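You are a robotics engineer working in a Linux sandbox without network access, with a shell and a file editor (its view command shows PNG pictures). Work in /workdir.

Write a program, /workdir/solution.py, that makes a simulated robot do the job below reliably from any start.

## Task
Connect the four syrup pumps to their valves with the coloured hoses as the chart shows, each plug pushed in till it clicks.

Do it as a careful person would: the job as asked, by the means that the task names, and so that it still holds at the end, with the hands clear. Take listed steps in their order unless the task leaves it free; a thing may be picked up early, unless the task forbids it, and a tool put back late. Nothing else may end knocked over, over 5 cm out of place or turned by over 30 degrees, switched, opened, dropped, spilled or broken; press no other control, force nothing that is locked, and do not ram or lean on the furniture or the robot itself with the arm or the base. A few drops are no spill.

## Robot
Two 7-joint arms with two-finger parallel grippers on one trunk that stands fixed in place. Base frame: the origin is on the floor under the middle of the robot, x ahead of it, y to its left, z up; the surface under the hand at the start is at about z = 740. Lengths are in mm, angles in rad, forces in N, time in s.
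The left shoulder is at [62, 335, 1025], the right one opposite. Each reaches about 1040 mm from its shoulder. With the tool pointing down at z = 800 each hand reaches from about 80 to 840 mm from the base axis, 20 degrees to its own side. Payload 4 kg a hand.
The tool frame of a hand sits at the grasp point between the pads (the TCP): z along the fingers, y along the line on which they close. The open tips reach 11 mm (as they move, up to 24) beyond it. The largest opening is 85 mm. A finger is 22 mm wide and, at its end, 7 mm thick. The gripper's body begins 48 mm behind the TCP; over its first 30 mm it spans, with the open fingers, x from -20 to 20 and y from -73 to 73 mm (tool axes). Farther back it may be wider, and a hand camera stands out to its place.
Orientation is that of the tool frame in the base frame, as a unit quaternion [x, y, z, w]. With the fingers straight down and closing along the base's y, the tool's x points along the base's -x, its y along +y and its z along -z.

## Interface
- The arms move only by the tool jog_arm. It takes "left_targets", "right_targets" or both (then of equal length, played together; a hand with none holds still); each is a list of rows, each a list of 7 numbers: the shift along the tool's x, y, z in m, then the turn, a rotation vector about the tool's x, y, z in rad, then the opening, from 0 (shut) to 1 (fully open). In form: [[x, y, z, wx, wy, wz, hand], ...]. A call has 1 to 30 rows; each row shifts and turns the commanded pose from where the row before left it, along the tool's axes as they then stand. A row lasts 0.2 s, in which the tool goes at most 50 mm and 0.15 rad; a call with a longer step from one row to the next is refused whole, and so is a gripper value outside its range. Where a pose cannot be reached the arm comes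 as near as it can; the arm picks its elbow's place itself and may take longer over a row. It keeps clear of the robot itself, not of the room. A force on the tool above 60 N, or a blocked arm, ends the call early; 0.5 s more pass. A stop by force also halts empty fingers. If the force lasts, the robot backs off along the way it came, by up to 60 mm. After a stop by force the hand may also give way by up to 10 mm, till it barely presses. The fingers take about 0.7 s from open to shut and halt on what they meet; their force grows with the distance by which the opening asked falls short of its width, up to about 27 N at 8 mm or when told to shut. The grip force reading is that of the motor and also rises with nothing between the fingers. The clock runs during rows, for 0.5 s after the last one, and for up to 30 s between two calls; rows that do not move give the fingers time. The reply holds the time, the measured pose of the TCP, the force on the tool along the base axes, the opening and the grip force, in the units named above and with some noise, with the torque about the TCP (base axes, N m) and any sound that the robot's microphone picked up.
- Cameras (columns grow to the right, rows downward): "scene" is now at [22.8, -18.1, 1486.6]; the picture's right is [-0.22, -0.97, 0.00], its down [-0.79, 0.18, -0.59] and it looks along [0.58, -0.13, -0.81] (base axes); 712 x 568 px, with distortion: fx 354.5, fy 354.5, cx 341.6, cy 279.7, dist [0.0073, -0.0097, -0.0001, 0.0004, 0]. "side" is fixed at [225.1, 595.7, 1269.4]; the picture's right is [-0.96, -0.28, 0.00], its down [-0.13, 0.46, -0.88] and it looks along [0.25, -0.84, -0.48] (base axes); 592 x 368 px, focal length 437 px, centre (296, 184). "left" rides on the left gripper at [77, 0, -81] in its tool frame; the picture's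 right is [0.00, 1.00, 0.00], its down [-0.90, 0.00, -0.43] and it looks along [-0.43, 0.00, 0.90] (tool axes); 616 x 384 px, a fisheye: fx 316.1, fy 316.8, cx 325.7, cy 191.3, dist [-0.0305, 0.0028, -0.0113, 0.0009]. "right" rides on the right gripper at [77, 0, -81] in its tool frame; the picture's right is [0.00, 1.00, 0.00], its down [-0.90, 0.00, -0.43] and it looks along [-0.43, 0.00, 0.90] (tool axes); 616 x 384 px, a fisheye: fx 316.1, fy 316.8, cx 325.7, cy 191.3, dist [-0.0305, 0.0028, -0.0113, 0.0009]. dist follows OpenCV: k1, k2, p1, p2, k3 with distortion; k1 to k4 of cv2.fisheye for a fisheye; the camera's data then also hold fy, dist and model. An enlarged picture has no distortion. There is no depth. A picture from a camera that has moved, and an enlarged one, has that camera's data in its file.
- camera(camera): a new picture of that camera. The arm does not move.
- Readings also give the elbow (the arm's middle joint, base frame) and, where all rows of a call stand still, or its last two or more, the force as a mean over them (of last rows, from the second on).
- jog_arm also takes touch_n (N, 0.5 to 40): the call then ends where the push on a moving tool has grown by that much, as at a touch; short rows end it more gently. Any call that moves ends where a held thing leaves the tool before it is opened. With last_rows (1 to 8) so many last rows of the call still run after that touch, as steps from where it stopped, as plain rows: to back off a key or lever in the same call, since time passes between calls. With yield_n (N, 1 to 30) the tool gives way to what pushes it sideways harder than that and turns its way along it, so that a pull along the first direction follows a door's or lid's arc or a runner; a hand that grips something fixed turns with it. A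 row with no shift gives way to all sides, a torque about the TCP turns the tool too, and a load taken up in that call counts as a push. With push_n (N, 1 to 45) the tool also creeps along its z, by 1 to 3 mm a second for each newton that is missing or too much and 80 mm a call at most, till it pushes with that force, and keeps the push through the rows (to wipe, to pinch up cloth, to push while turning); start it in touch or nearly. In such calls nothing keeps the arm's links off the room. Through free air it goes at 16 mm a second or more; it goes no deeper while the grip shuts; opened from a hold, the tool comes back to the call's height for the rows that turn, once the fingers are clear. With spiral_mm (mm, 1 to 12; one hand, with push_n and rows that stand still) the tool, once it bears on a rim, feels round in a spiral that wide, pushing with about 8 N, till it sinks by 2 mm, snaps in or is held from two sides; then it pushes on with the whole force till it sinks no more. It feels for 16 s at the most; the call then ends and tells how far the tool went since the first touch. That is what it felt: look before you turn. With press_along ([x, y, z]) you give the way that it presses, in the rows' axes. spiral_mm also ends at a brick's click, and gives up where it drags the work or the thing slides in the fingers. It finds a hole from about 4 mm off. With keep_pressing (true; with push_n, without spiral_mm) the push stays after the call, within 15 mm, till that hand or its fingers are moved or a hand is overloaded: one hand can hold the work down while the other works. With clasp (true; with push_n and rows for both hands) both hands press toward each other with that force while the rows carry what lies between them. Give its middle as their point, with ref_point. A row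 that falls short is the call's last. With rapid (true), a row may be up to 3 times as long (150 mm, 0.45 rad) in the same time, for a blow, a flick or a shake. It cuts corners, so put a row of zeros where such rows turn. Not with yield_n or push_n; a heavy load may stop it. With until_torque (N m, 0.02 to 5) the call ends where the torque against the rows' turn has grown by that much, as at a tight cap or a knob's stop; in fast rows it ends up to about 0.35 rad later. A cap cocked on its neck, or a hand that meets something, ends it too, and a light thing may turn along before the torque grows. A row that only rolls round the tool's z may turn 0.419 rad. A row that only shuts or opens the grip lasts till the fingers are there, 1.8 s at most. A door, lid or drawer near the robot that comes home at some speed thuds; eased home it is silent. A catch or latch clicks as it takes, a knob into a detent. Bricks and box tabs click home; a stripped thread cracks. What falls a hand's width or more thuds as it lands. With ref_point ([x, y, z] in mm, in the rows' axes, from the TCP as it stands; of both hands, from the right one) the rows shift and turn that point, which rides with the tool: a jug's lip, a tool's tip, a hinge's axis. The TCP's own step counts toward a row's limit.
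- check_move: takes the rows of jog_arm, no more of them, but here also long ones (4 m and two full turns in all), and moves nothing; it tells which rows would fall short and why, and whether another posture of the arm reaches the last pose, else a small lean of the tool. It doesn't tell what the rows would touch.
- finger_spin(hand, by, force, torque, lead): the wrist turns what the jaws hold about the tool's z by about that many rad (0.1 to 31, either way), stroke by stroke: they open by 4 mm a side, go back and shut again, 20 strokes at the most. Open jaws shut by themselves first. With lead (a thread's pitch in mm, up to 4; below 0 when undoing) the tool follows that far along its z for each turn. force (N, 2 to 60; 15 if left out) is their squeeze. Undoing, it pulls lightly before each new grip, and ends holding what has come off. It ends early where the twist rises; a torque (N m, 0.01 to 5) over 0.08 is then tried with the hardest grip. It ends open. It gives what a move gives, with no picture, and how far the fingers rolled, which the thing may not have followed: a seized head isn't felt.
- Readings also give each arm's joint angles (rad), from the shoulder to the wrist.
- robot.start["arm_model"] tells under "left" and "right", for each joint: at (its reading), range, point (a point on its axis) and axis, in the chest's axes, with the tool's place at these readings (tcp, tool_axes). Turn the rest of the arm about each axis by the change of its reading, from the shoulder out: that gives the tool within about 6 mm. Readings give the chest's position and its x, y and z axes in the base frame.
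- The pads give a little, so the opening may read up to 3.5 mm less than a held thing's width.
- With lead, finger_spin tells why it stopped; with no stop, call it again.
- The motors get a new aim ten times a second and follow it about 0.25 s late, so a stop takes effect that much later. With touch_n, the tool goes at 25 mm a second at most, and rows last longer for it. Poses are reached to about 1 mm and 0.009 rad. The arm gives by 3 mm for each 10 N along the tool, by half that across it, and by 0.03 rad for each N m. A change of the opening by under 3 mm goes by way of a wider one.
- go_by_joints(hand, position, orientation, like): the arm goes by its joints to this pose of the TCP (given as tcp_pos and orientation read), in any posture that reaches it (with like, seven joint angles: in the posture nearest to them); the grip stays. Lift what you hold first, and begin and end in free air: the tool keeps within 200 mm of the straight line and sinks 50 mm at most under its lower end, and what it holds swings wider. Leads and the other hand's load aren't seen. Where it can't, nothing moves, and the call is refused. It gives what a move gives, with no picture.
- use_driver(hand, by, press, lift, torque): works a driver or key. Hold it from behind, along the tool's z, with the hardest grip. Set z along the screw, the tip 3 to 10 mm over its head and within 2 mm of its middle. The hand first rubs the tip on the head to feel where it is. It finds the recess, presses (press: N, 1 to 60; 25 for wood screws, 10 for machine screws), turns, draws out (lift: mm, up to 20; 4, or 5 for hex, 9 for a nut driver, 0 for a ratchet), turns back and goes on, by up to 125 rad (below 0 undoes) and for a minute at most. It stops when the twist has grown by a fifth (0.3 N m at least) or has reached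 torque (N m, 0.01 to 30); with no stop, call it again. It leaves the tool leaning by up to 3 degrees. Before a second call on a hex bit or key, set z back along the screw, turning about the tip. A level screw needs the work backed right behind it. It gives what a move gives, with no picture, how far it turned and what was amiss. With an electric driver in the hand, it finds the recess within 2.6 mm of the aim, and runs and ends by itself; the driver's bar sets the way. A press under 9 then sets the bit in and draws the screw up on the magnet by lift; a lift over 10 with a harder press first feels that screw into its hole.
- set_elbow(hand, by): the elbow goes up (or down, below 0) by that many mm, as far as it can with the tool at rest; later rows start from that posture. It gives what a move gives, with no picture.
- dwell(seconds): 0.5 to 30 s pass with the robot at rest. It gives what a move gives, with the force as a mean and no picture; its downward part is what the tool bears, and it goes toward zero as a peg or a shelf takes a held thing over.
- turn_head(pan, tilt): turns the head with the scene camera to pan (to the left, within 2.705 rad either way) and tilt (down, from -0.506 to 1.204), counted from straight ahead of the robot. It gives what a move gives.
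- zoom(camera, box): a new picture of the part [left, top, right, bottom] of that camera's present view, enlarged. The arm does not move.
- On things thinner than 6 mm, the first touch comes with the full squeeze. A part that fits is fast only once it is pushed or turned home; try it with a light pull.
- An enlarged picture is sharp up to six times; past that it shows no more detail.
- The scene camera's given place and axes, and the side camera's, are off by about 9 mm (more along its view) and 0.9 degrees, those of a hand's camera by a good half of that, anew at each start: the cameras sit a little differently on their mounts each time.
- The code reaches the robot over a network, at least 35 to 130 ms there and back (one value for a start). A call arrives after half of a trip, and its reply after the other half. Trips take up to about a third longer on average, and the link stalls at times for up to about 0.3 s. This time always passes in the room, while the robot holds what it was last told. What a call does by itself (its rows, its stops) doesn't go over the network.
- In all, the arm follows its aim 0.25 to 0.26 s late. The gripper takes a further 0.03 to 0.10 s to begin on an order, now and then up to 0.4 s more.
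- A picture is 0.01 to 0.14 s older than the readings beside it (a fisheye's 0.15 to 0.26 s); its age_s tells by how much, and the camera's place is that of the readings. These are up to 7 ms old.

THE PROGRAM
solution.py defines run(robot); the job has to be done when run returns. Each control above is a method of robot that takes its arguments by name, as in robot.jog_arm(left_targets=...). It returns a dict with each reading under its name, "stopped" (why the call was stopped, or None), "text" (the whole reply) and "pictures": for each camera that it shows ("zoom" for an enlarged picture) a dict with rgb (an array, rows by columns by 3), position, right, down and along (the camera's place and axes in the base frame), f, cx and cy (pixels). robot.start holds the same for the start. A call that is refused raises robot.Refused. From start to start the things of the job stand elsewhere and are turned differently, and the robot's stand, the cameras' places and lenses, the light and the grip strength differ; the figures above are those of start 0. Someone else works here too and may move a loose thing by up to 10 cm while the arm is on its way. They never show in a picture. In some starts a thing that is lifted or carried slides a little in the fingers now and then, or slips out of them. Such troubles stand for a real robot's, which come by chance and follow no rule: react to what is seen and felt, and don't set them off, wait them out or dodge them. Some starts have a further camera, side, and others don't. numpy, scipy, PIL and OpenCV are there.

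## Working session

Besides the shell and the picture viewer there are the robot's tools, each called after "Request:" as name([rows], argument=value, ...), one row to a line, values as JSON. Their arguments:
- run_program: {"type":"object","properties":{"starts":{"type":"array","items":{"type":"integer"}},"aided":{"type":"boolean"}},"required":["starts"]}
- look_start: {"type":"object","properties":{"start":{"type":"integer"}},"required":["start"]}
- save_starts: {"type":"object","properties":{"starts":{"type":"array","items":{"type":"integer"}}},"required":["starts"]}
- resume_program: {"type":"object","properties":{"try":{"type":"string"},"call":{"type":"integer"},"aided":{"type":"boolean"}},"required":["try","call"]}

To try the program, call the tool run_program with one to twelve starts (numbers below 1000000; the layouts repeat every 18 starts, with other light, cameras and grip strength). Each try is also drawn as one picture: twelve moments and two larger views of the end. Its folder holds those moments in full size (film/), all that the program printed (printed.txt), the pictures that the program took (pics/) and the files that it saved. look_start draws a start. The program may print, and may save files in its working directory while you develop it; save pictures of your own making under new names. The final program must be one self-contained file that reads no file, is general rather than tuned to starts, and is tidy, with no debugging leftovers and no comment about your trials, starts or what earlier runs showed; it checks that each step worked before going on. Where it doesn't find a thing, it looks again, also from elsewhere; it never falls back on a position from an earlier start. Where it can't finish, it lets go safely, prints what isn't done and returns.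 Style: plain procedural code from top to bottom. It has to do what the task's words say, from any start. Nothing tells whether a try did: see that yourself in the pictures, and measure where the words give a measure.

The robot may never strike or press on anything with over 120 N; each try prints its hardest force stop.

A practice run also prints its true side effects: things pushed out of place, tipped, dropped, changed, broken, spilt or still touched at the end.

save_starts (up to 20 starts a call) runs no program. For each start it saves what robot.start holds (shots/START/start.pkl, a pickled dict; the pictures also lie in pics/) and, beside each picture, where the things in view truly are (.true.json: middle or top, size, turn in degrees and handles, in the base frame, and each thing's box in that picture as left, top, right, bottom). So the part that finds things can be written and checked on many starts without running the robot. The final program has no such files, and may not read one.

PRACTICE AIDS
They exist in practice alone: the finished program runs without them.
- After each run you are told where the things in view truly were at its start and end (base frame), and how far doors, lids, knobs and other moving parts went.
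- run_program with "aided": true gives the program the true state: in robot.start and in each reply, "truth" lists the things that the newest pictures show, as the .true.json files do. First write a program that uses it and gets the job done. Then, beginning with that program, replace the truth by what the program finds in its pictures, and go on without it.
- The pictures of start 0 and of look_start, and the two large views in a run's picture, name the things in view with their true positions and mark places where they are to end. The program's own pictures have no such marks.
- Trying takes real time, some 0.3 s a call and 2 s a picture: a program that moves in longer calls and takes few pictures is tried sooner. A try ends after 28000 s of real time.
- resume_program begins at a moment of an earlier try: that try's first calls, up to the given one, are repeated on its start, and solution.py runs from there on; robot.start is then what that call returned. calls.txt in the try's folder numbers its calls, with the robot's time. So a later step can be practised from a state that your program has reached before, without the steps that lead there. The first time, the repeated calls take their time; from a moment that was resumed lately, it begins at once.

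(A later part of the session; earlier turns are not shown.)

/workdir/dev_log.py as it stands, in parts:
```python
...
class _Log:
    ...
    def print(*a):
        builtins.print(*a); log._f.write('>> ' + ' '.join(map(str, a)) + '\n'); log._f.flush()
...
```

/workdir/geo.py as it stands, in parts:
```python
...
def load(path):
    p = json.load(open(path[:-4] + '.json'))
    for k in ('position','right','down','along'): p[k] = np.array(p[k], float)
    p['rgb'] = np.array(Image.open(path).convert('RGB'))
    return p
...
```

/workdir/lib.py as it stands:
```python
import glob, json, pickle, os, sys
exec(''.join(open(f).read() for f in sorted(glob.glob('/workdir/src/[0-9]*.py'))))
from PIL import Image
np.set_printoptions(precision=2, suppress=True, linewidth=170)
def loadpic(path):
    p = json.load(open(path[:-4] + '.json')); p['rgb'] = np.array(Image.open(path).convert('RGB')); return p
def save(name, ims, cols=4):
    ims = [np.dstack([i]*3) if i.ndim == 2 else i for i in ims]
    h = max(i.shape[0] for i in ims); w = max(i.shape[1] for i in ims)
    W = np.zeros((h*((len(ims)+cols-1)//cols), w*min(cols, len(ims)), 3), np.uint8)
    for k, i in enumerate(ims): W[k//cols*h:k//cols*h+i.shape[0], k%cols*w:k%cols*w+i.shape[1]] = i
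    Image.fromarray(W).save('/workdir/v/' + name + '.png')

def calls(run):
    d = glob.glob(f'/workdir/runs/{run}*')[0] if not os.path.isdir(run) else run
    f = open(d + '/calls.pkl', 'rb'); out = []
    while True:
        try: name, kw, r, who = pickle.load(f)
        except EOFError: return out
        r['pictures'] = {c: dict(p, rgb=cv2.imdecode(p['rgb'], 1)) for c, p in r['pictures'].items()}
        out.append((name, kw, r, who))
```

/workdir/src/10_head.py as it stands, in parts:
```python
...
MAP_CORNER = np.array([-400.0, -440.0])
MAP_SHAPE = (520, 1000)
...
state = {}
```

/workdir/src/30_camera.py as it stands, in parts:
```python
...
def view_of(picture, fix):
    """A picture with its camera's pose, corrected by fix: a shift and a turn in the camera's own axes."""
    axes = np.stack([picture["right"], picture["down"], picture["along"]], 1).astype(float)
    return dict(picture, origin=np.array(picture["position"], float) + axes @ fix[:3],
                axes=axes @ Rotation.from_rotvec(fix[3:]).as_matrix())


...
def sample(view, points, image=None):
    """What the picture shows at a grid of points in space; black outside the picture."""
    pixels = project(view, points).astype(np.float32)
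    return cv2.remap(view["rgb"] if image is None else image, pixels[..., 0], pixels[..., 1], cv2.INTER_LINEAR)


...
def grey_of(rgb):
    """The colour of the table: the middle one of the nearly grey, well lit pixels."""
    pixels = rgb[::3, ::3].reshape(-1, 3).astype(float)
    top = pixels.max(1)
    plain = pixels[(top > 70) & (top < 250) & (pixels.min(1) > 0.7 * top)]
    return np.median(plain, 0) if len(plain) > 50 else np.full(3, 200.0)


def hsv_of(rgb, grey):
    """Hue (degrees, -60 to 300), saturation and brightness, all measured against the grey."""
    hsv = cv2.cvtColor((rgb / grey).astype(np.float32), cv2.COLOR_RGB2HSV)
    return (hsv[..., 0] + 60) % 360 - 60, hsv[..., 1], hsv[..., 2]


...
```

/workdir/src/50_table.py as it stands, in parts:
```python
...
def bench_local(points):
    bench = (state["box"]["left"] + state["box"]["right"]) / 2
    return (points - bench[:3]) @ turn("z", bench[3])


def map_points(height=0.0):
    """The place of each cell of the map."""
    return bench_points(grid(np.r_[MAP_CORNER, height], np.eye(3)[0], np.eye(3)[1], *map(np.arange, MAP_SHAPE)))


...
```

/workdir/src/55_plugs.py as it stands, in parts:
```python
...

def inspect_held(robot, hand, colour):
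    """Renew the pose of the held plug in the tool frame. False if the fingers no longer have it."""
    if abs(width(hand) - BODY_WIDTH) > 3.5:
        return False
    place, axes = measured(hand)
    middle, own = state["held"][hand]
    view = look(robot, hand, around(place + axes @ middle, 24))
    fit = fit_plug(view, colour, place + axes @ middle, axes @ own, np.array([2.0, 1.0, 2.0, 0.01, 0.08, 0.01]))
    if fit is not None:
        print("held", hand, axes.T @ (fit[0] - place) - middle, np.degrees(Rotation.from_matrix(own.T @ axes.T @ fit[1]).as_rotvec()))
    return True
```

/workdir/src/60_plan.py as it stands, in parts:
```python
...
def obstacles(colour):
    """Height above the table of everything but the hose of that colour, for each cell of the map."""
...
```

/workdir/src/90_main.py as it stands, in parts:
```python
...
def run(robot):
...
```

View /workdir/runs/011_start0/film.png

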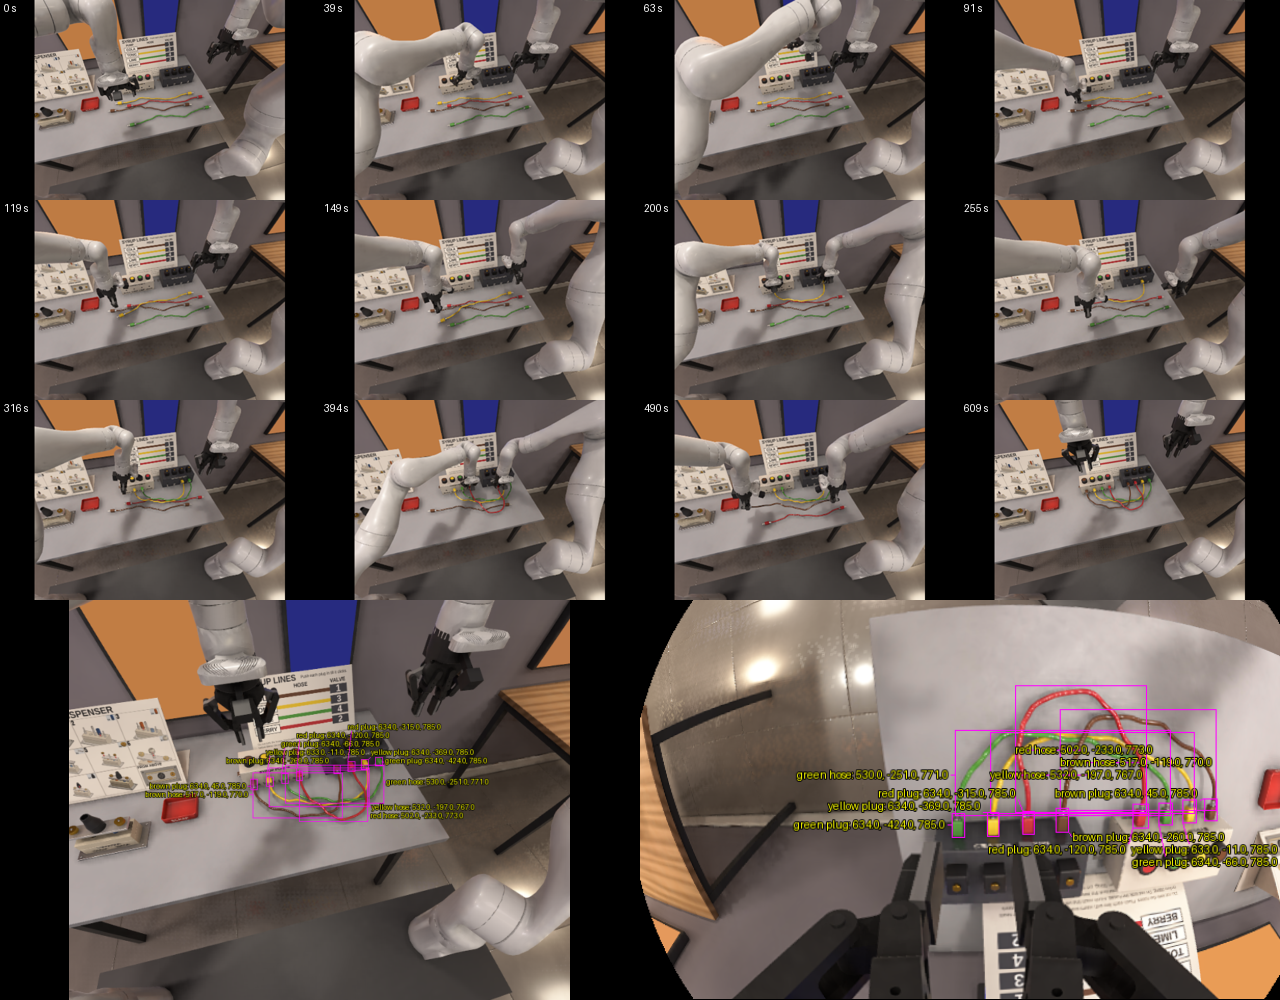

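```bash
cd /workdir; head -42 runs/011_start0/printed.txt | sed 's/np.float64//g' | cut -c1-220; grep -n -A4 'spiral_mm' runs/011_start0/log.txt | grep -v '^--' | cut -c1-330 | head -50; wc -l src/*; ls -la runs/011_start0
```

```text
{'left': array([639.4, -36.3, 740.3,  -0. ]), 'right': array([ 639.6, -342.9,  740. ,   -0. ])} {'brown': {'left': 0, 'right': 0}, 'yellow': {'left': 1, 'right': 2}, 'green': {'left': 2, 'right': 3}, 'red': {'left': 3, '
choices [((5.7), ('red', 'left', ('brown',))), ((0.9), ('yellow', None, ())), ((6.5), ('yellow', 'right', ('green',))), ((2.4), ('red', None, ()))]
shift left yellow [564.  105.8 749.    1.5] [464.8 100.2 749.    1.7]
take left yellow 1.25 [561.8 100.  770.6   1.5   0.   -0.1] short 0.6
choices [((13.6), ('red', 'left', ('brown',))), ((2.9), ('yellow', None, ())), ((6.5), ('yellow', 'right', ('green',))), ((18.3), ('red', None, ()))]
shift left yellow [464.  102.  749.    1.8] [428.8  96.4 749.    1.8]
take left yellow 1.0 [464.1 103.5 766.7   1.8   0.    0. ] short 0.1
choices [((13.7), ('red', 'left', ('brown',))), ((4.5), ('yellow', None, ())), ((6.5), ('yellow', 'right', ('green',))), ((10.3), ('red', None, ()))]
take left yellow 0.0 [429.   89.3 766.5   1.9   0.2   0. ] short 0.5
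take right yellow 0.0 [ 537.9 -389.2  766.5   -1.6    0.2    0. ] short 0.3
held left [-2.   1.4  0.9] [ 0.2 19.6 -0.3]
held right [ 0.3  0.1 -0.4] [ 0.1 14.4  0.3]
held left [-1.4  1.9  1.2] [-0.1 17.  -0.5]
held left [-0.7  1.6  0.5] [ 0.1 16.1 -0.3]
push left yellow [-1.2 -2.3  0.9]   [-0.4 -0.9 -0.9]
held left [-0.1  1.8  0. ] [-0.  16.2 -0.4]
held left [-0.3  2.1  0.6] [ 0.1 16.1 -0.4]
push left yellow [ 2.2 -1.8  1.1]  snap [-1.3 -0.3  0.5]
held left [ 0.6  1.5 -0.4] [ 0.  14.  -0.4]
held right [ 0.6  0.2 -1.3] [-0.  16.   0.1]
held right [-0.   0.3 -0.5] [-0.1 15.1  0.1]
push right yellow [1.6 0.7 0.6]  snap [-0.5 -0.7 -1.6]
held right [-0.5  0.2  0.7] [-0.  12.4 -0.2]
choices [((5.7), ('red', 'left', ('brown',))), ((2.5), ('green', None, ())), ((2.3), ('red', None, ()))]
shift left red [527.5  45.5 749.    1.5] [548.6  43.8 749.    1.5]
take left red 1.05 [531.   36.1 768.3   1.4   0.    0.2] short -0.5
choices [((5.6), ('red', 'left', ('brown',))), ((2.5), ('green', None, ())), ((10.7), ('red', None, ()))]
take left green 0.0 [384.3  33.9 766.5   1.6   0.2   0. ] short 0.4
take right green 0.0 [ 397.1 -456.1  766.5   -1.5    0.2    0. ] short 0.4
held right [-0.7 -0.2 -0.7] [-0.1 18.8 -0.5]
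held left [-2.4  1.3  0.4] [ 0.1 19.7  0.1]
held left [-2.   1.6  0.7] [ 0.2 18.7  0.3]
push left green [ 1.6 -1.5  0.3]  snap [ 0.1  0.5 -0.1]
held left [-1.1  1.5 -0. ] [-0.  15.8 -0.1]
held right [-1.6 -0.   0.3] [ 0.1 19.2 -0.1]
held right [-1.6 -0.1  0.4] [ 0.1 16.2 -0. ]
push right green [2.2 0.4 0.4]  snap [-1.   1.3 -0.6]
held right [-1.3  0.2  0.5] [-0.1 14.2 -0.2]
choices [((6.6), ('red', 'left', ('brown',))), ((2.7), ('red', None, ()))]
shift left red [547.2  46.3 749.    1.5] [462.6  50.2 749.    1.6]
take left red 1.0 [546.4  41.  770.7   1.5   0.    0. ] short -0.0
choices [((10.6), ('brown', None, ())), ((4.6), ('red', None, ()))]
198:105 jog_arm [push_in<connect<work_on] {'push_n': 19, 'spiral_mm': 5, 'press_along': [-0.9878277452523496, 0.003396593137585123, 0.1555146580381289]}
199-     186.2 l [616.9, -11.0, 804.1] ylr -1 8 4 F [-0.4, -0.9, -0.9] w 17.7 g 27.0 q [0.48, 1.01, -0.29, 1.06, 0.43, 1.05, 2.32]
200-     STOP stopped in row 3 (left hand): it sank and bears again, or is held from two sides; the commanded pose is now the measured one
201-     ['the left tool went since the first touch: [6.9, -1.0, 0.5]']
202->> push left yellow [-1.2 -2.3  0.9]   [-0.4 -0.9 -0.9]
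211:110 jog_arm [push_in<connect<work_on] {'push_n': 19, 'spiral_mm': 5, 'press_along': [-0.9875049839558897, 0.00570073973005118, 0.15748462854770404]}
212-     194.3 l [620.3, -10.5, 804.3] ylr -0 7 2 F [-1.3, -0.3, 0.5] w 17.7 g 27.3 q [0.45, 1.02, -0.31, 1.05, 0.41, 1.05, 2.33]
213-     STOP stopped in row 3 (left hand): it sank and bears again, or is held from two sides; the commanded pose is now the measured one
214-     HEARD snap
215-     ['the left tool went since the first touch: [8.8, -0.8, 0.9]']
225:115 jog_arm [push_in<connect<work_on] {'push_n': 19, 'spiral_mm': 5, 'press_along': [-0.9868835588350302, 0.001349339152825622, 0.16142806628636894]}
226-     200.1 r [619.3, -369.6, 803.5] ylr -1 8 -0 F [-0.5, -0.7, -1.6] w 17.9 g 27.0 q [-0.44, 0.87, -0.63, 1.55, 0.69, 0.8, 2.68]
227-     STOP stopped in row 3 (right hand): it sank and bears again, or is held from two sides; the commanded pose is now the measured one
228-     HEARD snap
229-     ['the right tool went since the first touch: [10.0, 0.1, 0.6]']
338:167 jog_arm [push_in<connect<work_on] {'push_n': 19, 'spiral_mm': 5, 'press_along': [-0.9872032129424765, 0.0018728151713023437, 0.15945629156413077]}
339-     290.8 l [620.1, -65.2, 803.8] ylr -0 7 0 F [0.1, 0.5, -0.1] w 18.1 g 26.6 q [0.5, 1.09, -0.42, 0.91, 0.51, 1.13, 2.26]
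340-     STOP stopped in row 3 (left hand): it sank and bears again, or is held from two sides; the commanded pose is now the measured one
341-     HEARD snap
342-     ['the left tool went since the first touch: [11.2, -0.3, 0.5]']
352:172 jog_arm [push_in<connect<work_on] {'push_n': 19, 'spiral_mm': 5, 'press_along': [-0.9871931236371071, -0.004953037988572731, 0.15945282706272557]}
353-     296.3 r [620.4, -424.9, 803.4] ylr -0 7 0 F [-1.0, 1.3, -0.6] w 18.1 g 26.6 q [-0.61, 0.95, -0.79, 1.5, 0.81, 0.9, 2.73]
354-     STOP stopped in row 3 (right hand): it sank and bears again, or is held from two sides; the commanded pose is now the measured one
355-     HEARD snap
356-     ['the right tool went since the first touch: [16.2, 1.4, -1.1]']
467:224 jog_arm [push_in<connect<work_on] {'push_n': 19, 'spiral_mm': 5, 'press_along': [-0.9875186496917684, -0.002273151806014098, 0.15748571138936346]}
468-     386.6 l [615.3, -120.1, 805.0] ylr -0 6 1 F [-2.7, -1.0, -1.5] w 17.8 g 26.8 q [0.58, 1.22, -0.5, 0.63, 0.56, 1.31, 2.25]
469-     STOP stopped in row 3 (left hand): it sank and bears again, or is held from two sides; the commanded pose is now the measured one
470-     ['the left tool went since the first touch: [10.3, -1.5, 3.3]']
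471->> push left red [-2.2 -1.4  2.3]   [-2.7 -1.  -1.5]
480:229 jog_arm [push_in<connect<work_on] {'push_n': 19, 'spiral_mm': 5, 'press_along': [-0.9875204511162662, 0.0015558766434679032, 0.15748313520817506]}
481-     393.9 l [615.7, -120.0, 804.0] ylr -0 8 1 F [-0.9, 0.0, 0.2] w 17.8 g 26.7 q [0.59, 1.19, -0.48, 0.69, 0.58, 1.26, 2.22]
482-     STOP stopped in row 3 (left hand): it sank and bears again, or is held from two sides; the commanded pose is now the measured one
483-     ['the left tool went since the first touch: [5.7, -0.2, 0.5]']
484->> push left red [-1.8 -1.3  1.3]   [-0.9  0.   0.2]
493:234 jog_arm [push_in<connect<work_on] {'push_n': 19, 'spiral_mm': 5, 'press_along': [-0.9884380980330095, 0.0038630389366741806, 0.1515757344928929]}
494-     401.2 l [615.6, -119.9, 804.2] ylr -0 8 0 F [-1.2, -0.5, 0.5] w 17.8 g 26.7 q [0.58, 1.19, -0.49, 0.7, 0.58, 1.24, 2.22]
495-     STOP stopped in row 3 (left hand): it sank and bears again, or is held from two sides; the commanded pose is now the measured one
496-     ['the left tool went since the first touch: [5.1, -0.1, 0.3]']
497->> push left red [-1.9 -1.2  1.5]   [-1.2 -0.5  0.5]
617:291 jog_arm [push_in<connect<work_on] {'push_n': 19, 'spiral_mm': 5, 'press_along': [-0.9872046406381679, -0.00012035347630845134, 0.1594584052896101]}
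618-     500.8 l [620.6, 45.0, 802.9] ylr -0 7 -0 F [-0.4, 0.9, -0.1] w 18.1 g 27.1 q [0.26, 0.97, -0.49, 1.23, 0.57, 0.96, 2.29]
619-     STOP stopped in row 3 (left hand): it sank and bears again, or is held from two sides; the commanded pose is now the measured one
620-     HEARD snap
621-     ['the left tool went since the first touch: [10.3, -0.3, 0.7]']
629:296 jog_arm [push_in<connect<work_on] {'push_n': 19, 'spiral_mm': 5, 'press_along': [-0.9875144749705599, 0.0034947828617841797, 0.15748951779838644]}
630-     506.5 r [621.5, -260.1, 802.6] ylr -0 8 0 F [-2.1, 0.5, 0.0] w 18.1 g 27.1 q [-0.32, 0.96, -0.84, 1.52, 0.9, 0.92, 2.35]
631-     STOP stopped in row 3 (right hand): it sank and bears again, or is held from two sides; the commanded pose is now the measured one
632-     HEARD snap
633-     ['the right tool went since the first touch: [10.7, -0.4, 0.5]']
   50 src/10_head.py
  141 src/20_motion.py
   80 src/30_camera.py
  139 src/40_boxes.py
   79 src/45_chart.py
  126 src/50_table.py
   78 src/55_plugs.py
  136 src/60_plan.py
  229 src/70_handle.py
   50 src/90_main.py
 1108 total
total 52120
drwxr-xr-x  4 agent agent     4096 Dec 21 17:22 .
drwxr-xr-x 20 agent agent     4096 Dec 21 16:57 ..
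-rw-r--r--  1 agent agent 51873824 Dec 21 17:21 calls.pkl
-rw-r--r--  1 agent agent     6684 Jan  1  1970 calls.txt
drwxr-xr-x  2 agent agent     4096 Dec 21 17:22 film
-rw-r--r--  1 agent agent  1319604 Jan  1  1970 film.png
-rw-r--r--  1 agent agent    68279 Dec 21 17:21 log.txt
drwxr-xr-x  2 agent agent    12288 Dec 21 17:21 pics
-rw-r--r--  1 agent agent     5423 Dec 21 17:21 printed.txt
-rw-r--r--  1 agent agent    55066 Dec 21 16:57 solution.py
```

```bash
cd /workdir; cat > t12.py <<'E'
from lib import *
cs=calls('011_start0')
ims=[]
for i,(n,kw,r,who) in enumerate(cs):
    if n=='zoom' and who.startswith('inspect_held'):
        ims.append((i,kw['camera'],r['pictures']['zoom']['rgb']))
print([(i,h[0]) for i,h,_ in ims])
sel=[ims[k] for k in (0,1,2,3,6,7,12,13,14,21,22,23)]
out=[]
for i,h,im in sel:
    im=cv2.resize(im,None,fx=.45,fy=.45,interpolation=cv2.INTER_AREA); cv2.putText(im,f'{i}{h[0]}',(2,16),0,.6,(255,0,255),2); out.append(im)
save('a',out,6)
E
python3 t12.py
```

```text
[]Traceback (most recent call last):
  File "/workdir/t12.py", line 8, in <module>
    sel=[ims[k] for k in (0,1,2,3,6,7,12,13,14,21,22,23)]
         ~~~^^^
IndexError: list index out of range
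```

View /workdir/v/a.png

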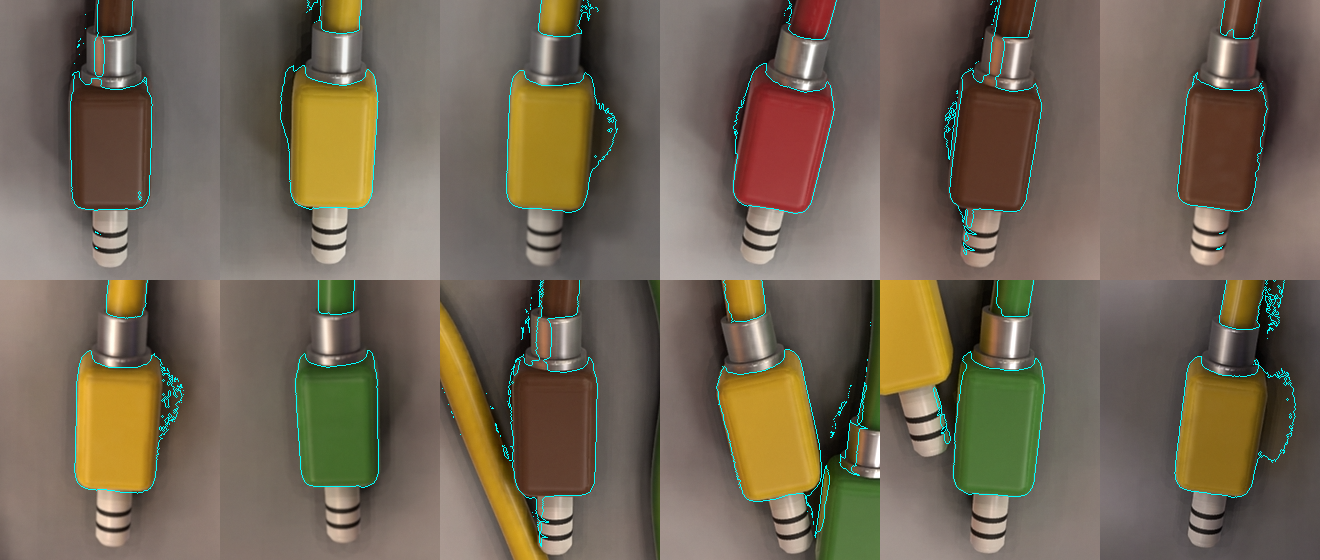

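```bash
cd /workdir; sed -i "s/who.startswith('inspect_held')/'inspect_held' in who/" t12.py; python3 t12.py
```

```text
[(97, 'l'), (98, 'r'), (102, 'l'), (104, 'l'), (107, 'l'), (109, 'l'), (111, 'l'), (112, 'r'), (114, 'r'), (116, 'r'), (159, 'l'), (160, 'r'), (164, 'l'), (166, 'l'), (168, 'l'), (169, 'r'), (171, 'r'), (173, 'r'), (216, 'l'), (217, 'r'), (221, 'l'), (223, 'l'), (226, 'l'), (228, 'l'), (231, 'l'), (233, 'l'), (283, 'l'), (284, 'r'), (288, 'l'), (290, 'l'), (292, 'l'), (293, 'r'), (295, 'r'), (297, 'r'), (340, 'l'), (341, 'r'), (345, 'l'), (347, 'l'), (349, 'l'), (350, 'r'), (352, 'r'), (354, 'r')]
```

View /workdir/v/a.png

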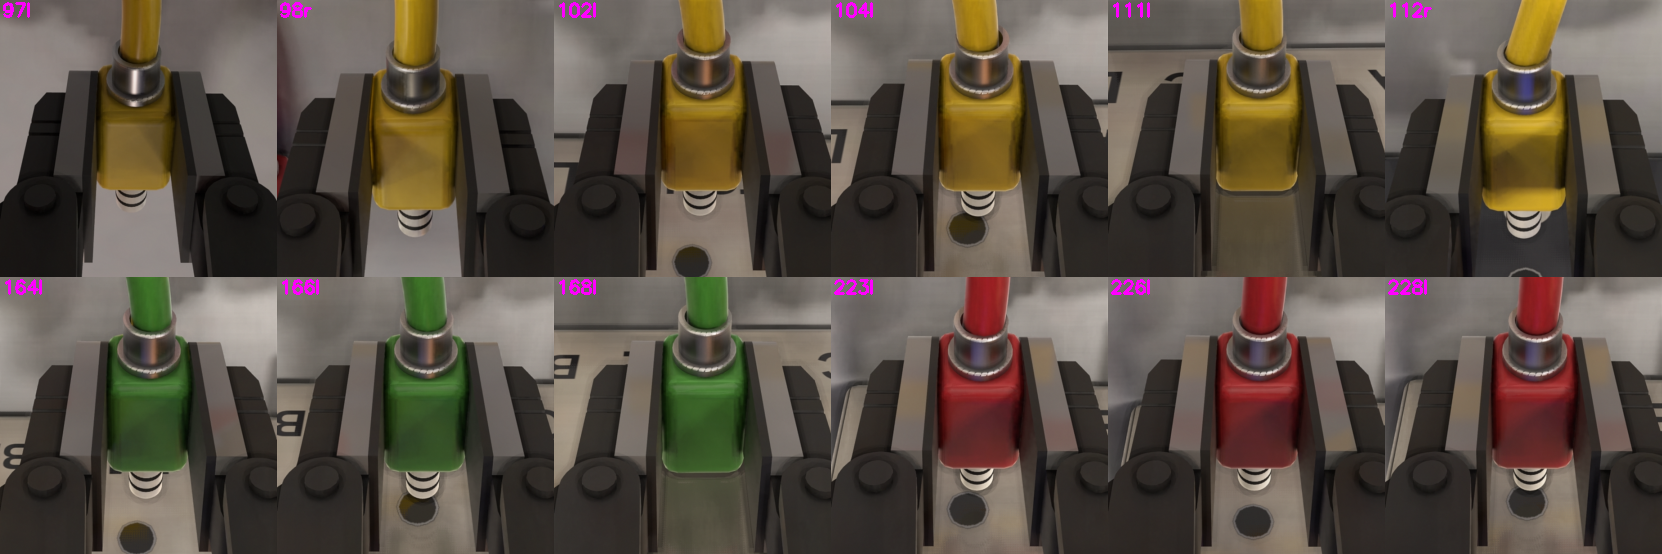

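```bash
cd /workdir; awk '/^(9[3-9]|10[0-9]|11[0-9]|21[89]|22[0-9]) jog/{p=1;print;next} /^[0-9]+ /{p=0} p' runs/011_start0/log.txt | cut -c1-170 | grep -v '>>' | head -70
```

```text
93 jog_arm [move<take<connect<work_on] 
     167.3 r [536.9, -385.3, 792.8] ylr -90 9 -0 F [-0.8, 0.3, -0.8] w 29.9 g 0.1 q [-0.14, 0.73, -0.19, 1.73, 0.43, 0.74, 1.24]
94 jog_arm [move<take<connect<work_on] {'touch_n': 4}
     169.9 r [537.2, -388.3, 766.6] ylr -90 9 -0 F [0.3, -0.8, 0.4] w 29.9 g 0.0 q [-0.13, 0.78, -0.17, 1.74, 0.45, 0.68, 1.23]
95 jog_arm [set_grip<take<connect<work_on] 
     171.3 r [537.3, -388.3, 766.9] ylr -90 9 -0 F [-1.1, -0.2, 0.7] w 17.9 g 27.1 q [-0.13, 0.78, -0.17, 1.74, 0.45, 0.68, 1.22]
96 jog_arm [move<carry<bring_over<connect] 
     172.8 l [429.5, 82.9, 801.8] ylr 106 9 0 F [-0.4, -0.1, 0.1] w 17.7 g 27.0 q [0.74, 0.71, 0.13, 1.71, 0.01, 0.85, 0.65]
     172.8 r [536.8, -384.2, 801.3] ylr -90 9 -0 F [0.6, 0.0, -0.1] w 17.9 g 27.0 q [-0.14, 0.72, -0.2, 1.72, 0.43, 0.76, 1.25]
99 jog_arm [move<carry<bring_over<connect] 
     175.1 l [480.7, 83.5, 891.7] ylr 106 9 -0 F [-0.7, 0.8, -0.2] w 17.7 g 26.5 q [0.67, 0.65, 0.13, 1.47, 0.03, 1.14, 0.71]
     175.1 r [538.8, -382.6, 890.3] ylr -90 9 -0 F [-0.2, -0.6, -0.3] w 17.9 g 27.2 q [-0.17, 0.58, -0.25, 1.63, 0.36, 0.98, 1.33]
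100 jog_arm [move<carry<bring_over<connect] 
     178.7 l [567.4, -9.1, 882.4] ylr -0 9 -0 F [-0.7, -1.1, -0.3] w 17.7 g 27.4 q [0.46, 0.79, -0.34, 1.28, 0.4, 1.01, 2.26]
     178.7 r [566.1, -369.9, 883.1] ylr -0 9 -0 F [-0.1, -0.1, -0.8] w 17.9 g 27.0 q [-0.55, 0.66, -0.73, 1.7, 0.6, 0.83, 2.72]
101 jog_arm [move<carry<connect<work_on] 
     180.7 l [580.8, -8.7, 802.2] ylr -0 9 -0 F [-0.5, -0.5, -0.6] w 17.7 g 26.4 q [0.47, 0.91, -0.28, 1.31, 0.42, 0.86, 2.24]
     180.7 r [579.3, -369.9, 801.3] ylr -0 9 -0 F [-0.2, 0.1, -0.4] w 17.9 g 27.1 q [-0.47, 0.8, -0.61, 1.73, 0.72, 0.67, 2.62]
103 jog_arm [move<push_in<connect<work_on] 
     182.4 l [596.7, -7.8, 802.2] ylr -0 9 0 F [0.8, -1.1, 0.6] w 17.7 g 27.3 q [0.46, 0.94, -0.29, 1.24, 0.42, 0.9, 2.28]
105 jog_arm [push_in<connect<work_on] {'push_n': 19, 'spiral_mm': 5, 'press_along': [-0.9878277452523496, 0.003396593137585123, 0.1555146580381289]}
     186.2 l [616.9, -11.0, 804.1] ylr -1 8 4 F [-0.4, -0.9, -0.9] w 17.7 g 27.0 q [0.48, 1.01, -0.29, 1.06, 0.43, 1.05, 2.32]
     STOP stopped in row 3 (left hand): it sank and bears again, or is held from two sides; the commanded pose is now the measured one
     ['the left tool went since the first touch: [6.9, -1.0, 0.5]']
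106 jog_arm [move<push_in<connect<work_on] 
     188.1 l [591.0, -11.4, 805.0] ylr -1 7 4 F [-0.2, -0.6, 0.7] w 17.7 g 26.6 q [0.5, 0.96, -0.29, 1.17, 0.43, 1.01, 2.28]
108 jog_arm [move<push_in<connect<work_on] 
     189.5 l [598.3, -9.5, 803.3] ylr -1 9 0 F [-0.5, -0.6, -0.9] w 17.7 g 27.3 q [0.46, 0.94, -0.3, 1.23, 0.43, 0.91, 2.27]
110 jog_arm [push_in<connect<work_on] {'push_n': 19, 'spiral_mm': 5, 'press_along': [-0.9875049839558897, 0.00570073973005118, 0.15748462854770404]}
     194.3 l [620.3, -10.5, 804.3] ylr -0 7 2 F [-1.3, -0.3, 0.5] w 17.7 g 27.3 q [0.45, 1.02, -0.31, 1.05, 0.41, 1.05, 2.33]
     STOP stopped in row 3 (left hand): it sank and bears again, or is held from two sides; the commanded pose is now the measured one
     HEARD snap
     ['the left tool went since the first touch: [8.8, -0.8, 0.9]']
113 jog_arm [move<push_in<connect<work_on] 
     196.2 r [597.4, -369.4, 802.7] ylr -0 9 -0 F [0.1, 0.2, 0.3] w 17.9 g 27.1 q [-0.46, 0.83, -0.62, 1.67, 0.71, 0.71, 2.64]
115 jog_arm [push_in<connect<work_on] {'push_n': 19, 'spiral_mm': 5, 'press_along': [-0.9868835588350302, 0.001349339152825622, 0.16142806628636894]}
     200.1 r [619.3, -369.6, 803.5] ylr -1 8 -0 F [-0.5, -0.7, -1.6] w 17.9 g 27.0 q [-0.44, 0.87, -0.63, 1.55, 0.69, 0.8, 2.68]
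     STOP stopped in row 3 (right hand): it sank and bears again, or is held from two sides; the commanded pose is now the measured one
     HEARD snap
     ['the right tool went since the first touch: [10.0, 0.1, 0.6]']
117 jog_arm [let_go<connect<work_on] 
     201.9 l [620.6, -10.5, 803.8] ylr -0 7 2 F [-0.3, -0.1, -0.8] w 28.1 g 0.1 q [0.45, 1.02, -0.31, 1.05, 0.41, 1.05, 2.33]
     201.9 r [619.4, -369.5, 803.5] ylr -1 8 -0 F [-0.9, -1.2, 0.0] w 27.9 g 0.0 q [-0.44, 0.88, -0.63, 1.55, 0.69, 0.8, 2.68]
118 jog_arm [move<let_go<connect<work_on] 
     203.5 l [618.2, -10.8, 835.0] ylr -0 7 2 F [0.2, 0.1, 0.3] w 28.1 g 0.0 q [0.45, 0.98, -0.33, 1.03, 0.4, 1.11, 2.34]
     203.5 r [615.0, -370.1, 833.1] ylr -1 8 -0 F [0.3, 0.0, 0.3] w 27.9 g 0.1 q [-0.46, 0.83, -0.67, 1.54, 0.65, 0.86, 2.7]
119 jog_arm [move<let_go<connect<work_on] 
     204.9 l [607.5, -14.1, 928.0] ylr -0 7 2 F [0.9, -1.2, -0.4] w 28.1 g 0.0 q [0.46, 0.87, -0.35, 0.94, 0.38, 1.31, 2.37]
     204.9 r [600.2, -369.4, 929.0] ylr -1 8 -0 F [-0.1, 0.2, 1.0] w 27.9 g 0.0 q [-0.52, 0.68, -0.76, 1.48, 0.55, 1.05, 2.78]
218 jog_arm [move<carry<bring_over<connect] 
     372.8 l [427.6, 38.6, 892.1] ylr 93 9 -0 F [0.7, 1.2, -0.2] w 17.8 g 27.0 q [0.64, 0.62, -0.16, 1.54, 0.22, 1.12, 0.63]
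     372.8 r [456.7, -443.0, 889.3] ylr -90 9 0 F [-0.5, -0.3, 0.0] w 17.8 g 26.9 q [-0.55, 0.48, -0.54, 1.88, 0.52, 0.89, 1.29]
219 jog_arm [move<carry<bring_over<connect] 
     376.0 l [567.8, -118.0, 880.8] ylr -0 9 0 F [-0.7, 1.2, -0.1] w 17.8 g 26.9 q [0.58, 0.99, -0.51, 0.9, 0.57, 1.25, 2.12]
     376.0 r [567.4, -316.7, 881.9] ylr -0 9 0 F [0.5, -0.7, 0.2] w 17.8 g 26.5 q [-0.54, 0.74, -0.94, 1.7, 0.79, 0.93, 2.46]
220 jog_arm [move<carry<connect<work_on] 
     378.0 l [577.4, -118.3, 801.7] ylr -0 9 0 F [0.7, 0.2, 0.1] w 17.8 g 27.0 q [0.58, 1.09, -0.48, 0.95, 0.61, 1.11, 2.09]
     378.0 r [581.6, -315.9, 801.9] ylr -0 9 0 F [-0.9, 0.0, 0.1] w 17.8 g 26.8 q [-0.46, 0.87, -0.8, 1.72, 0.92, 0.78, 2.35]
222 jog_arm [move<push_in<connect<work_on] 
     380.1 l [595.4, -118.3, 801.3] ylr -0 9 0 F [0.2, 0.0, -0.8] w 17.8 g 25.9 q [0.58, 1.13, -0.48, 0.87, 0.6, 1.14, 2.13]
224 jog_arm [push_in<connect<work_on] {'push_n': 19, 'spiral_mm': 5, 'press_along': [-0.9875186496917684, -0.002273151806014098, 0.15748571138936346]}
     386.6 l [615.3, -120.1, 805.0] ylr -0 6 1 F [-2.7, -1.0, -1.5] w 17.8 g 26.8 q [0.58, 1.22, -0.5, 0.63, 0.56, 1.31, 2.25]
     STOP stopped in row 3 (left hand): it sank and bears again, or is held from two sides; the commanded pose is now the measured one
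     ['the left tool went since the first touch: [10.3, -1.5, 3.3]']
225 jog_arm [move<push_in<connect<work_on] 
     388.4 l [590.0, -120.2, 804.8] ylr -0 6 1 F [-0.4, 0.5, -0.5] w 17.8 g 26.5 q [0.58, 1.16, -0.5, 0.78, 0.57, 1.24, 2.18]
227 jog_arm [move<push_in<connect<work_on] 
     390.0 l [596.9, -119.4, 802.4] ylr -0 9 0 F [-0.2, 0.6, -0.3] w 17.8 g 27.0 q [0.58, 1.13, -0.48, 0.85, 0.6, 1.15, 2.14]
229 jog_arm [push_in<connect<work_on] {'push_n': 19, 'spiral_mm': 5, 'press_along': [-0.9875204511162662, 0.0015558766434679032, 0.15748313520817506]}
     393.9 l [615.7, -120.0, 804.0] ylr -0 8 1 F [-0.9, 0.0, 0.2] w 17.8 g 26.7 q [0.59, 1.19, -0.48, 0.69, 0.58, 1.26, 2.22]
```

```bash
cd /workdir; cat >> lib.py <<'E'
PAL={'brown':(120,70,30),'yellow':(230,210,0),'green':(0,160,0),'red':(230,0,0)}
def draw():
    im=np.full(MAP_SHAPE+(3,),200,np.uint8)
    for c,m in state['map'].items(): im[m>0]=PAL[c]
    return im
def px(p): q=bench_local(np.array(p[:3]))[:2]-MAP_CORNER; return int(round(q[1])),int(round(q[0]))
class Stop(Exception): pass
class Replay:
    """feeds recorded replies"""
    class Refused(Exception): pass
    def __init__(s,cs,until): s.cs=cs; s.start=cs[0][2]; s.n=0; s.until=until
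    def __getattr__(s,name):
        def call(**kw):
            s.n+=1
            if s.n>s.until: raise Stop
            assert s.cs[s.n][0]==name,(s.n,name,s.cs[s.n][0],s.cs[s.n][3])
            return s.cs[s.n][2]
        return call
def replay(cs,until):
    try: run(Replay(cs,until))
    except Stop: pass
E
grep -n "zoom\|>>" runs/011_start0/log.txt | sed -n 14,30p | cut -c1-150
cat > t12.py <<'E'
from lib import *
import cProfile,pstats
cs=calls('011_start0')
k=[i for i,c in enumerate(cs) if 'hover' in c[3] and c[0]=='zoom']
pr=cProfile.Profile(); pr.enable()
replay(cs,k[1])
pr.disable(); pstats.Stats(pr).sort_stats('cumtime').print_stats(22)
p=state['plugs']['yellow']['left']; x,y=px(p)
im=draw()[y-60:y+60,x-60:x+60]; H=obstacles('yellow')[y-60:y+60,x-60:x+60]
v=view_of(cs[k[0]][2]['pictures']['zoom'],state['fix']['left'])
t=sample(v,map_points(6))[y-60:y+60,x-60:x+60]
save('a',[cv2.resize(i,None,fx=3,fy=3,interpolation=0) for i in (t,im,np.clip(H*10,0,255).astype(np.uint8))])
E
python3 t12.py | cut -c1-150 | tail -32
```

```text
59:37 zoom [look<study_chart<prepare] {'camera': 'left', 'box': [125, 109, 524, 230]}
60:>> {'left': array([639.4, -36.3, 740.3,  -0. ]), 'right': array([ 639.6, -342.9,  740. ,   -0. ])} {'brown': {'left': 0, 'right': 0}, 'yellow': {'l
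64:39 zoom [look<survey] {'camera': 'left', 'box': [191, 0, 502, 242]}
65:40 zoom [look<survey] {'camera': 'right', 'box': [186, 0, 459, 241]}
66:>> choices [(np.float64(5.7), ('red', 'left', ('brown',))), (np.float64(0.9), ('yellow', None, ())), (np.float64(6.5), ('yellow', 'right', ('green'
70:42 zoom [look<inspect_plug<hover<work_on] {'camera': 'left', 'box': [237, 43, 398, 191]}
71:43 zoom [look<inspect_plug<hover<work_on] {'camera': 'right', 'box': [242, 50, 399, 188]}
74:>> shift left yellow [564.  105.8 749.    1.5] [464.8 100.2 749.    1.7]
79:47 zoom [look<inspect_plug<take<shift_end] {'camera': 'left', 'box': [215, 101, 425, 276]}
84:>> take left yellow 1.25 [561.8 100.  770.6   1.5   0.   -0.1] short 0.6
104:59 zoom [look<survey] {'camera': 'left', 'box': [191, 0, 500, 240]}
105:60 zoom [look<survey] {'camera': 'right', 'box': [187, 0, 460, 240]}
106:>> choices [(np.float64(13.6), ('red', 'left', ('brown',))), (np.float64(2.9), ('yellow', None, ())), (np.float64(6.5), ('yellow', 'right', ('gree
110:62 zoom [look<inspect_plug<hover<work_on] {'camera': 'left', 'box': [248, 37, 419, 195]}
111:63 zoom [look<inspect_plug<hover<work_on] {'camera': 'right', 'box': [246, 48, 405, 183]}
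114:>> shift left yellow [464.  102.  749.    1.8] [428.8  96.4 749.    1.8]
119:67 zoom [look<inspect_plug<take<shift_end] {'camera': 'left', 'box': [225, 78, 450, 283]}
{'left': array([639.41, -36.31, 740.28,  -0.  ]), 'right': array([ 639.59, -342.91,  740.03,   -0.  ])} {'brown': {'left': 0, 'right': 0}, 'yellow': {
choices [(np.float64(5.7), ('red', 'left', ('brown',))), (np.float64(0.9), ('yellow', None, ())), (np.float64(6.5), ('yellow', 'right', ('green',))), 
         785146 function calls (784977 primitive calls) in 12.724 seconds

   Ordered by: cumulative time
   List reduced from 546 to 22 due to restriction <22>

   ncalls  tottime  percall  cumtime  percall filename:lineno(function)
        1    0.000    0.000   12.724   12.724 /workdir/lib.py:40(replay)
        1    0.000    0.000   12.724   12.724 <string>:1091(run)
        1    0.000    0.000    5.191    5.191 <string>:1077(prepare)
        6    0.034    0.006    5.076    0.846 <string>:538(find_plugs)
        1    0.004    0.004    3.982    3.982 <string>:587(survey)
     1754    0.022    0.000    3.786    0.002 {built-in method builtins.sum}
    10350    0.861    0.000    3.764    0.000 <string>:553(<genexpr>)
        1    0.000    0.000    3.207    3.207 <string>:374(locate_boxes)
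  445/419    0.000    0.000    3.199    0.008 {built-in method builtins.max}
        6    0.002    0.000    3.198    0.533 <string>:381(<genexpr>)
        4    0.052    0.013    3.196    0.799 <string>:290(spot_box)
        4    0.000    0.000    2.940    0.735 <string>:601(loose_plugs)
     9957    0.334    0.000    2.850    0.000 <string>:513(read_map)
        1    0.000    0.000    2.721    2.721 <string>:1040(work_on)
        1    0.000    0.000    2.540    2.540 <string>:834(hover)
        2    0.011    0.005    2.522    1.261 <string>:670(inspect_plug)
      138    0.007    0.000    2.257    0.016 <string>:266(mean_over)
      138    2.241    0.016    2.241    0.016 {filter2D}
        2    0.000    0.000    1.931    0.965 <string>:389(measure_box)
    10053    0.756    0.000    1.926    0.000 <string>:509(map_cells)
      102    0.010    0.000    1.666    0.016 <string>:216(sample)
     3253    0.822    0.000    1.648    0.001 <string>:203(project)
```

View /workdir/v/a.png

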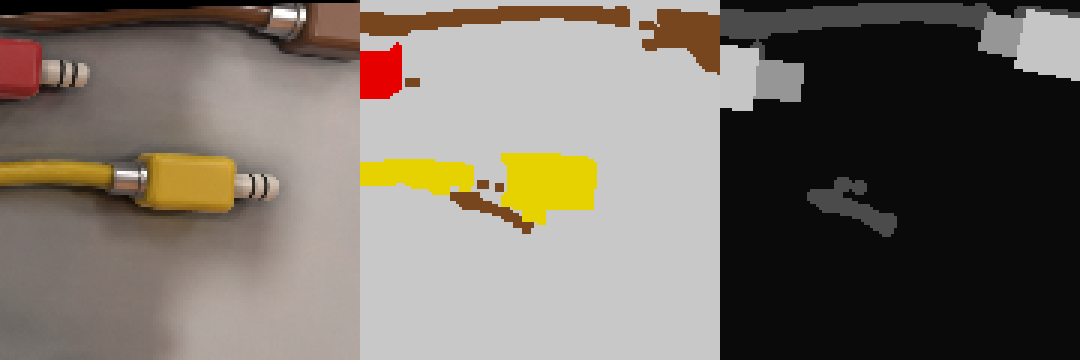

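```bash
cd /workdir; cat > t13.py <<'E'
from lib import *
cal=pickle.load(open('calib.pkl','rb'))
# per-pixel stats in brown hue: hose core vs. the rest
ims=[]
rows=[]
for d in cal:
    cs=calls(d)
    pics=[p for c in cs[1:] for p in c[2]['pictures'].values()]
    for k in [13,15]+list(range(16,len(pics))):
        rgb=cv2.GaussianBlur(pics[k]['rgb'],(0,0),1.5 if k>15 else .5)
        h,s,v=hsv_of(rgb,grey_of(rgb))
        if k in (16,17):
            m=(h>9)&(h<36)&(s>.2); core=ndimage.distance_transform_edt(m)>10
            core[200:]=False
            if core.any(): rows.append(('B',d[9:],k,*np.percentile(h[core],[5,95]),*np.percentile(s[core],[5,50]),*np.percentile((s*v)[core],[5,50])))
        if k in (18,19):
            m=(h>9)&(h<60)&(s>.24)&(s*v<.25); m[:,:220]=0; m[:,400:]=0; m=ndimage.binary_opening(m,iterations=4)
            if m.sum()>50: rows.append(('S',d[9:],k,*np.percentile(h[m],[5,95]),*np.percentile(s[m],[50,95]),*np.percentile((s*v)[m],[50,95])))
for r in sorted(rows): print(r[:3],np.array(r[3:]))
E
python3 t13.py
```

```text
('B', 'start112', 16) [21.62 24.77  0.27  0.5   0.21  0.28]
('B', 'start112', 17) [15.82 24.1   0.26  0.39  0.24  0.29]
('B', 'start115', 16) [20.94 24.63  0.34  0.54  0.22  0.28]
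('B', 'start115', 17) [16.05 23.46  0.34  0.43  0.29  0.32]
('B', 'start117', 16) [21.68 24.75  0.4   0.56  0.28  0.33]
('B', 'start117', 17) [21.98 25.05  0.38  0.61  0.34  0.41]
('B', 'start12', 16) [20.36 24.16  0.28  0.56  0.2   0.29]
('B', 'start12', 17) [16.71 22.02  0.23  0.33  0.21  0.26]
('B', 'start16', 16) [20.14 26.93  0.26  0.51  0.21  0.28]
('B', 'start16', 17) [17.64 23.89  0.36  0.47  0.29  0.32]
('B', 'start2', 16) [21.09 25.65  0.27  0.52  0.2   0.28]
('B', 'start2', 17) [20.66 24.19  0.31  0.36  0.3   0.34]
('B', 'start203', 16) [22.04 23.71  0.27  0.34  0.19  0.22]
('B', 'start203', 17) [16.1  23.53  0.29  0.4   0.24  0.28]
('B', 'start209', 16) [21.04 27.52  0.28  0.45  0.23  0.29]
('B', 'start209', 17) [19.71 27.12  0.3   0.38  0.25  0.28]
('B', 'start213', 16) [20.65 26.    0.26  0.5   0.2   0.28]
('B', 'start213', 17) [17.31 27.38  0.26  0.37  0.24  0.29]
('B', 'start216', 16) [21.41 26.74  0.25  0.55  0.21  0.32]
('B', 'start216', 17) [18.04 23.46  0.26  0.36  0.26  0.31]
('B', 'start3', 16) [21.53 26.28  0.28  0.58  0.23  0.32]
('B', 'start3', 17) [20.18 24.76  0.39  0.63  0.32  0.35]
('B', 'start8', 16) [21.97 25.75  0.3   0.56  0.23  0.31]
('B', 'start8', 17) [16.4  24.4   0.35  0.49  0.26  0.31]
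('S', 'start112', 18) [25.51 40.35  0.3   0.54  0.14  0.21]
('S', 'start112', 19) [35.42 45.35  0.29  0.41  0.12  0.21]
('S', 'start115', 18) [41.79 48.14  0.39  0.53  0.11  0.21]
('S', 'start115', 19) [37.42 45.28  0.35  0.48  0.14  0.2 ]
('S', 'start117', 19) [23.8  37.29  0.3   0.4   0.1   0.18]
('S', 'start12', 18) [13.76 39.92  0.29  0.46  0.13  0.2 ]
('S', 'start16', 18) [17.85 32.91  0.28  0.44  0.1   0.15]
('S', 'start16', 19) [36.14 43.96  0.37  0.61  0.17  0.23]
('S', 'start2', 18) [33.01 45.54  0.36  0.59  0.17  0.24]
('S', 'start2', 19) [10.88 41.9   0.31  0.58  0.08  0.2 ]
('S', 'start203', 18) [27.39 37.45  0.31  0.46  0.08  0.17]
('S', 'start203', 19) [36.58 45.39  0.34  0.39  0.12  0.18]
('S', 'start209', 18) [21.5  35.66  0.31  0.46  0.09  0.19]
('S', 'start209', 19) [21.88 36.8   0.37  0.59  0.14  0.19]
('S', 'start213', 18) [22.05 42.42  0.32  0.52  0.1   0.18]
('S', 'start216', 18) [27.15 42.02  0.32  0.53  0.16  0.21]
('S', 'start216', 19) [35.83 41.95  0.35  0.44  0.15  0.2 ]
('S', 'start3', 18) [19.83 41.46  0.33  0.46  0.05  0.14]
('S', 'start3', 19) [25.29 41.22  0.32  0.46  0.08  0.21]
('S', 'start8', 18) [28.92 57.02  0.42  0.67  0.06  0.17]
('S', 'start8', 19) [37.62 45.35  0.36  0.48  0.15  0.21]
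```

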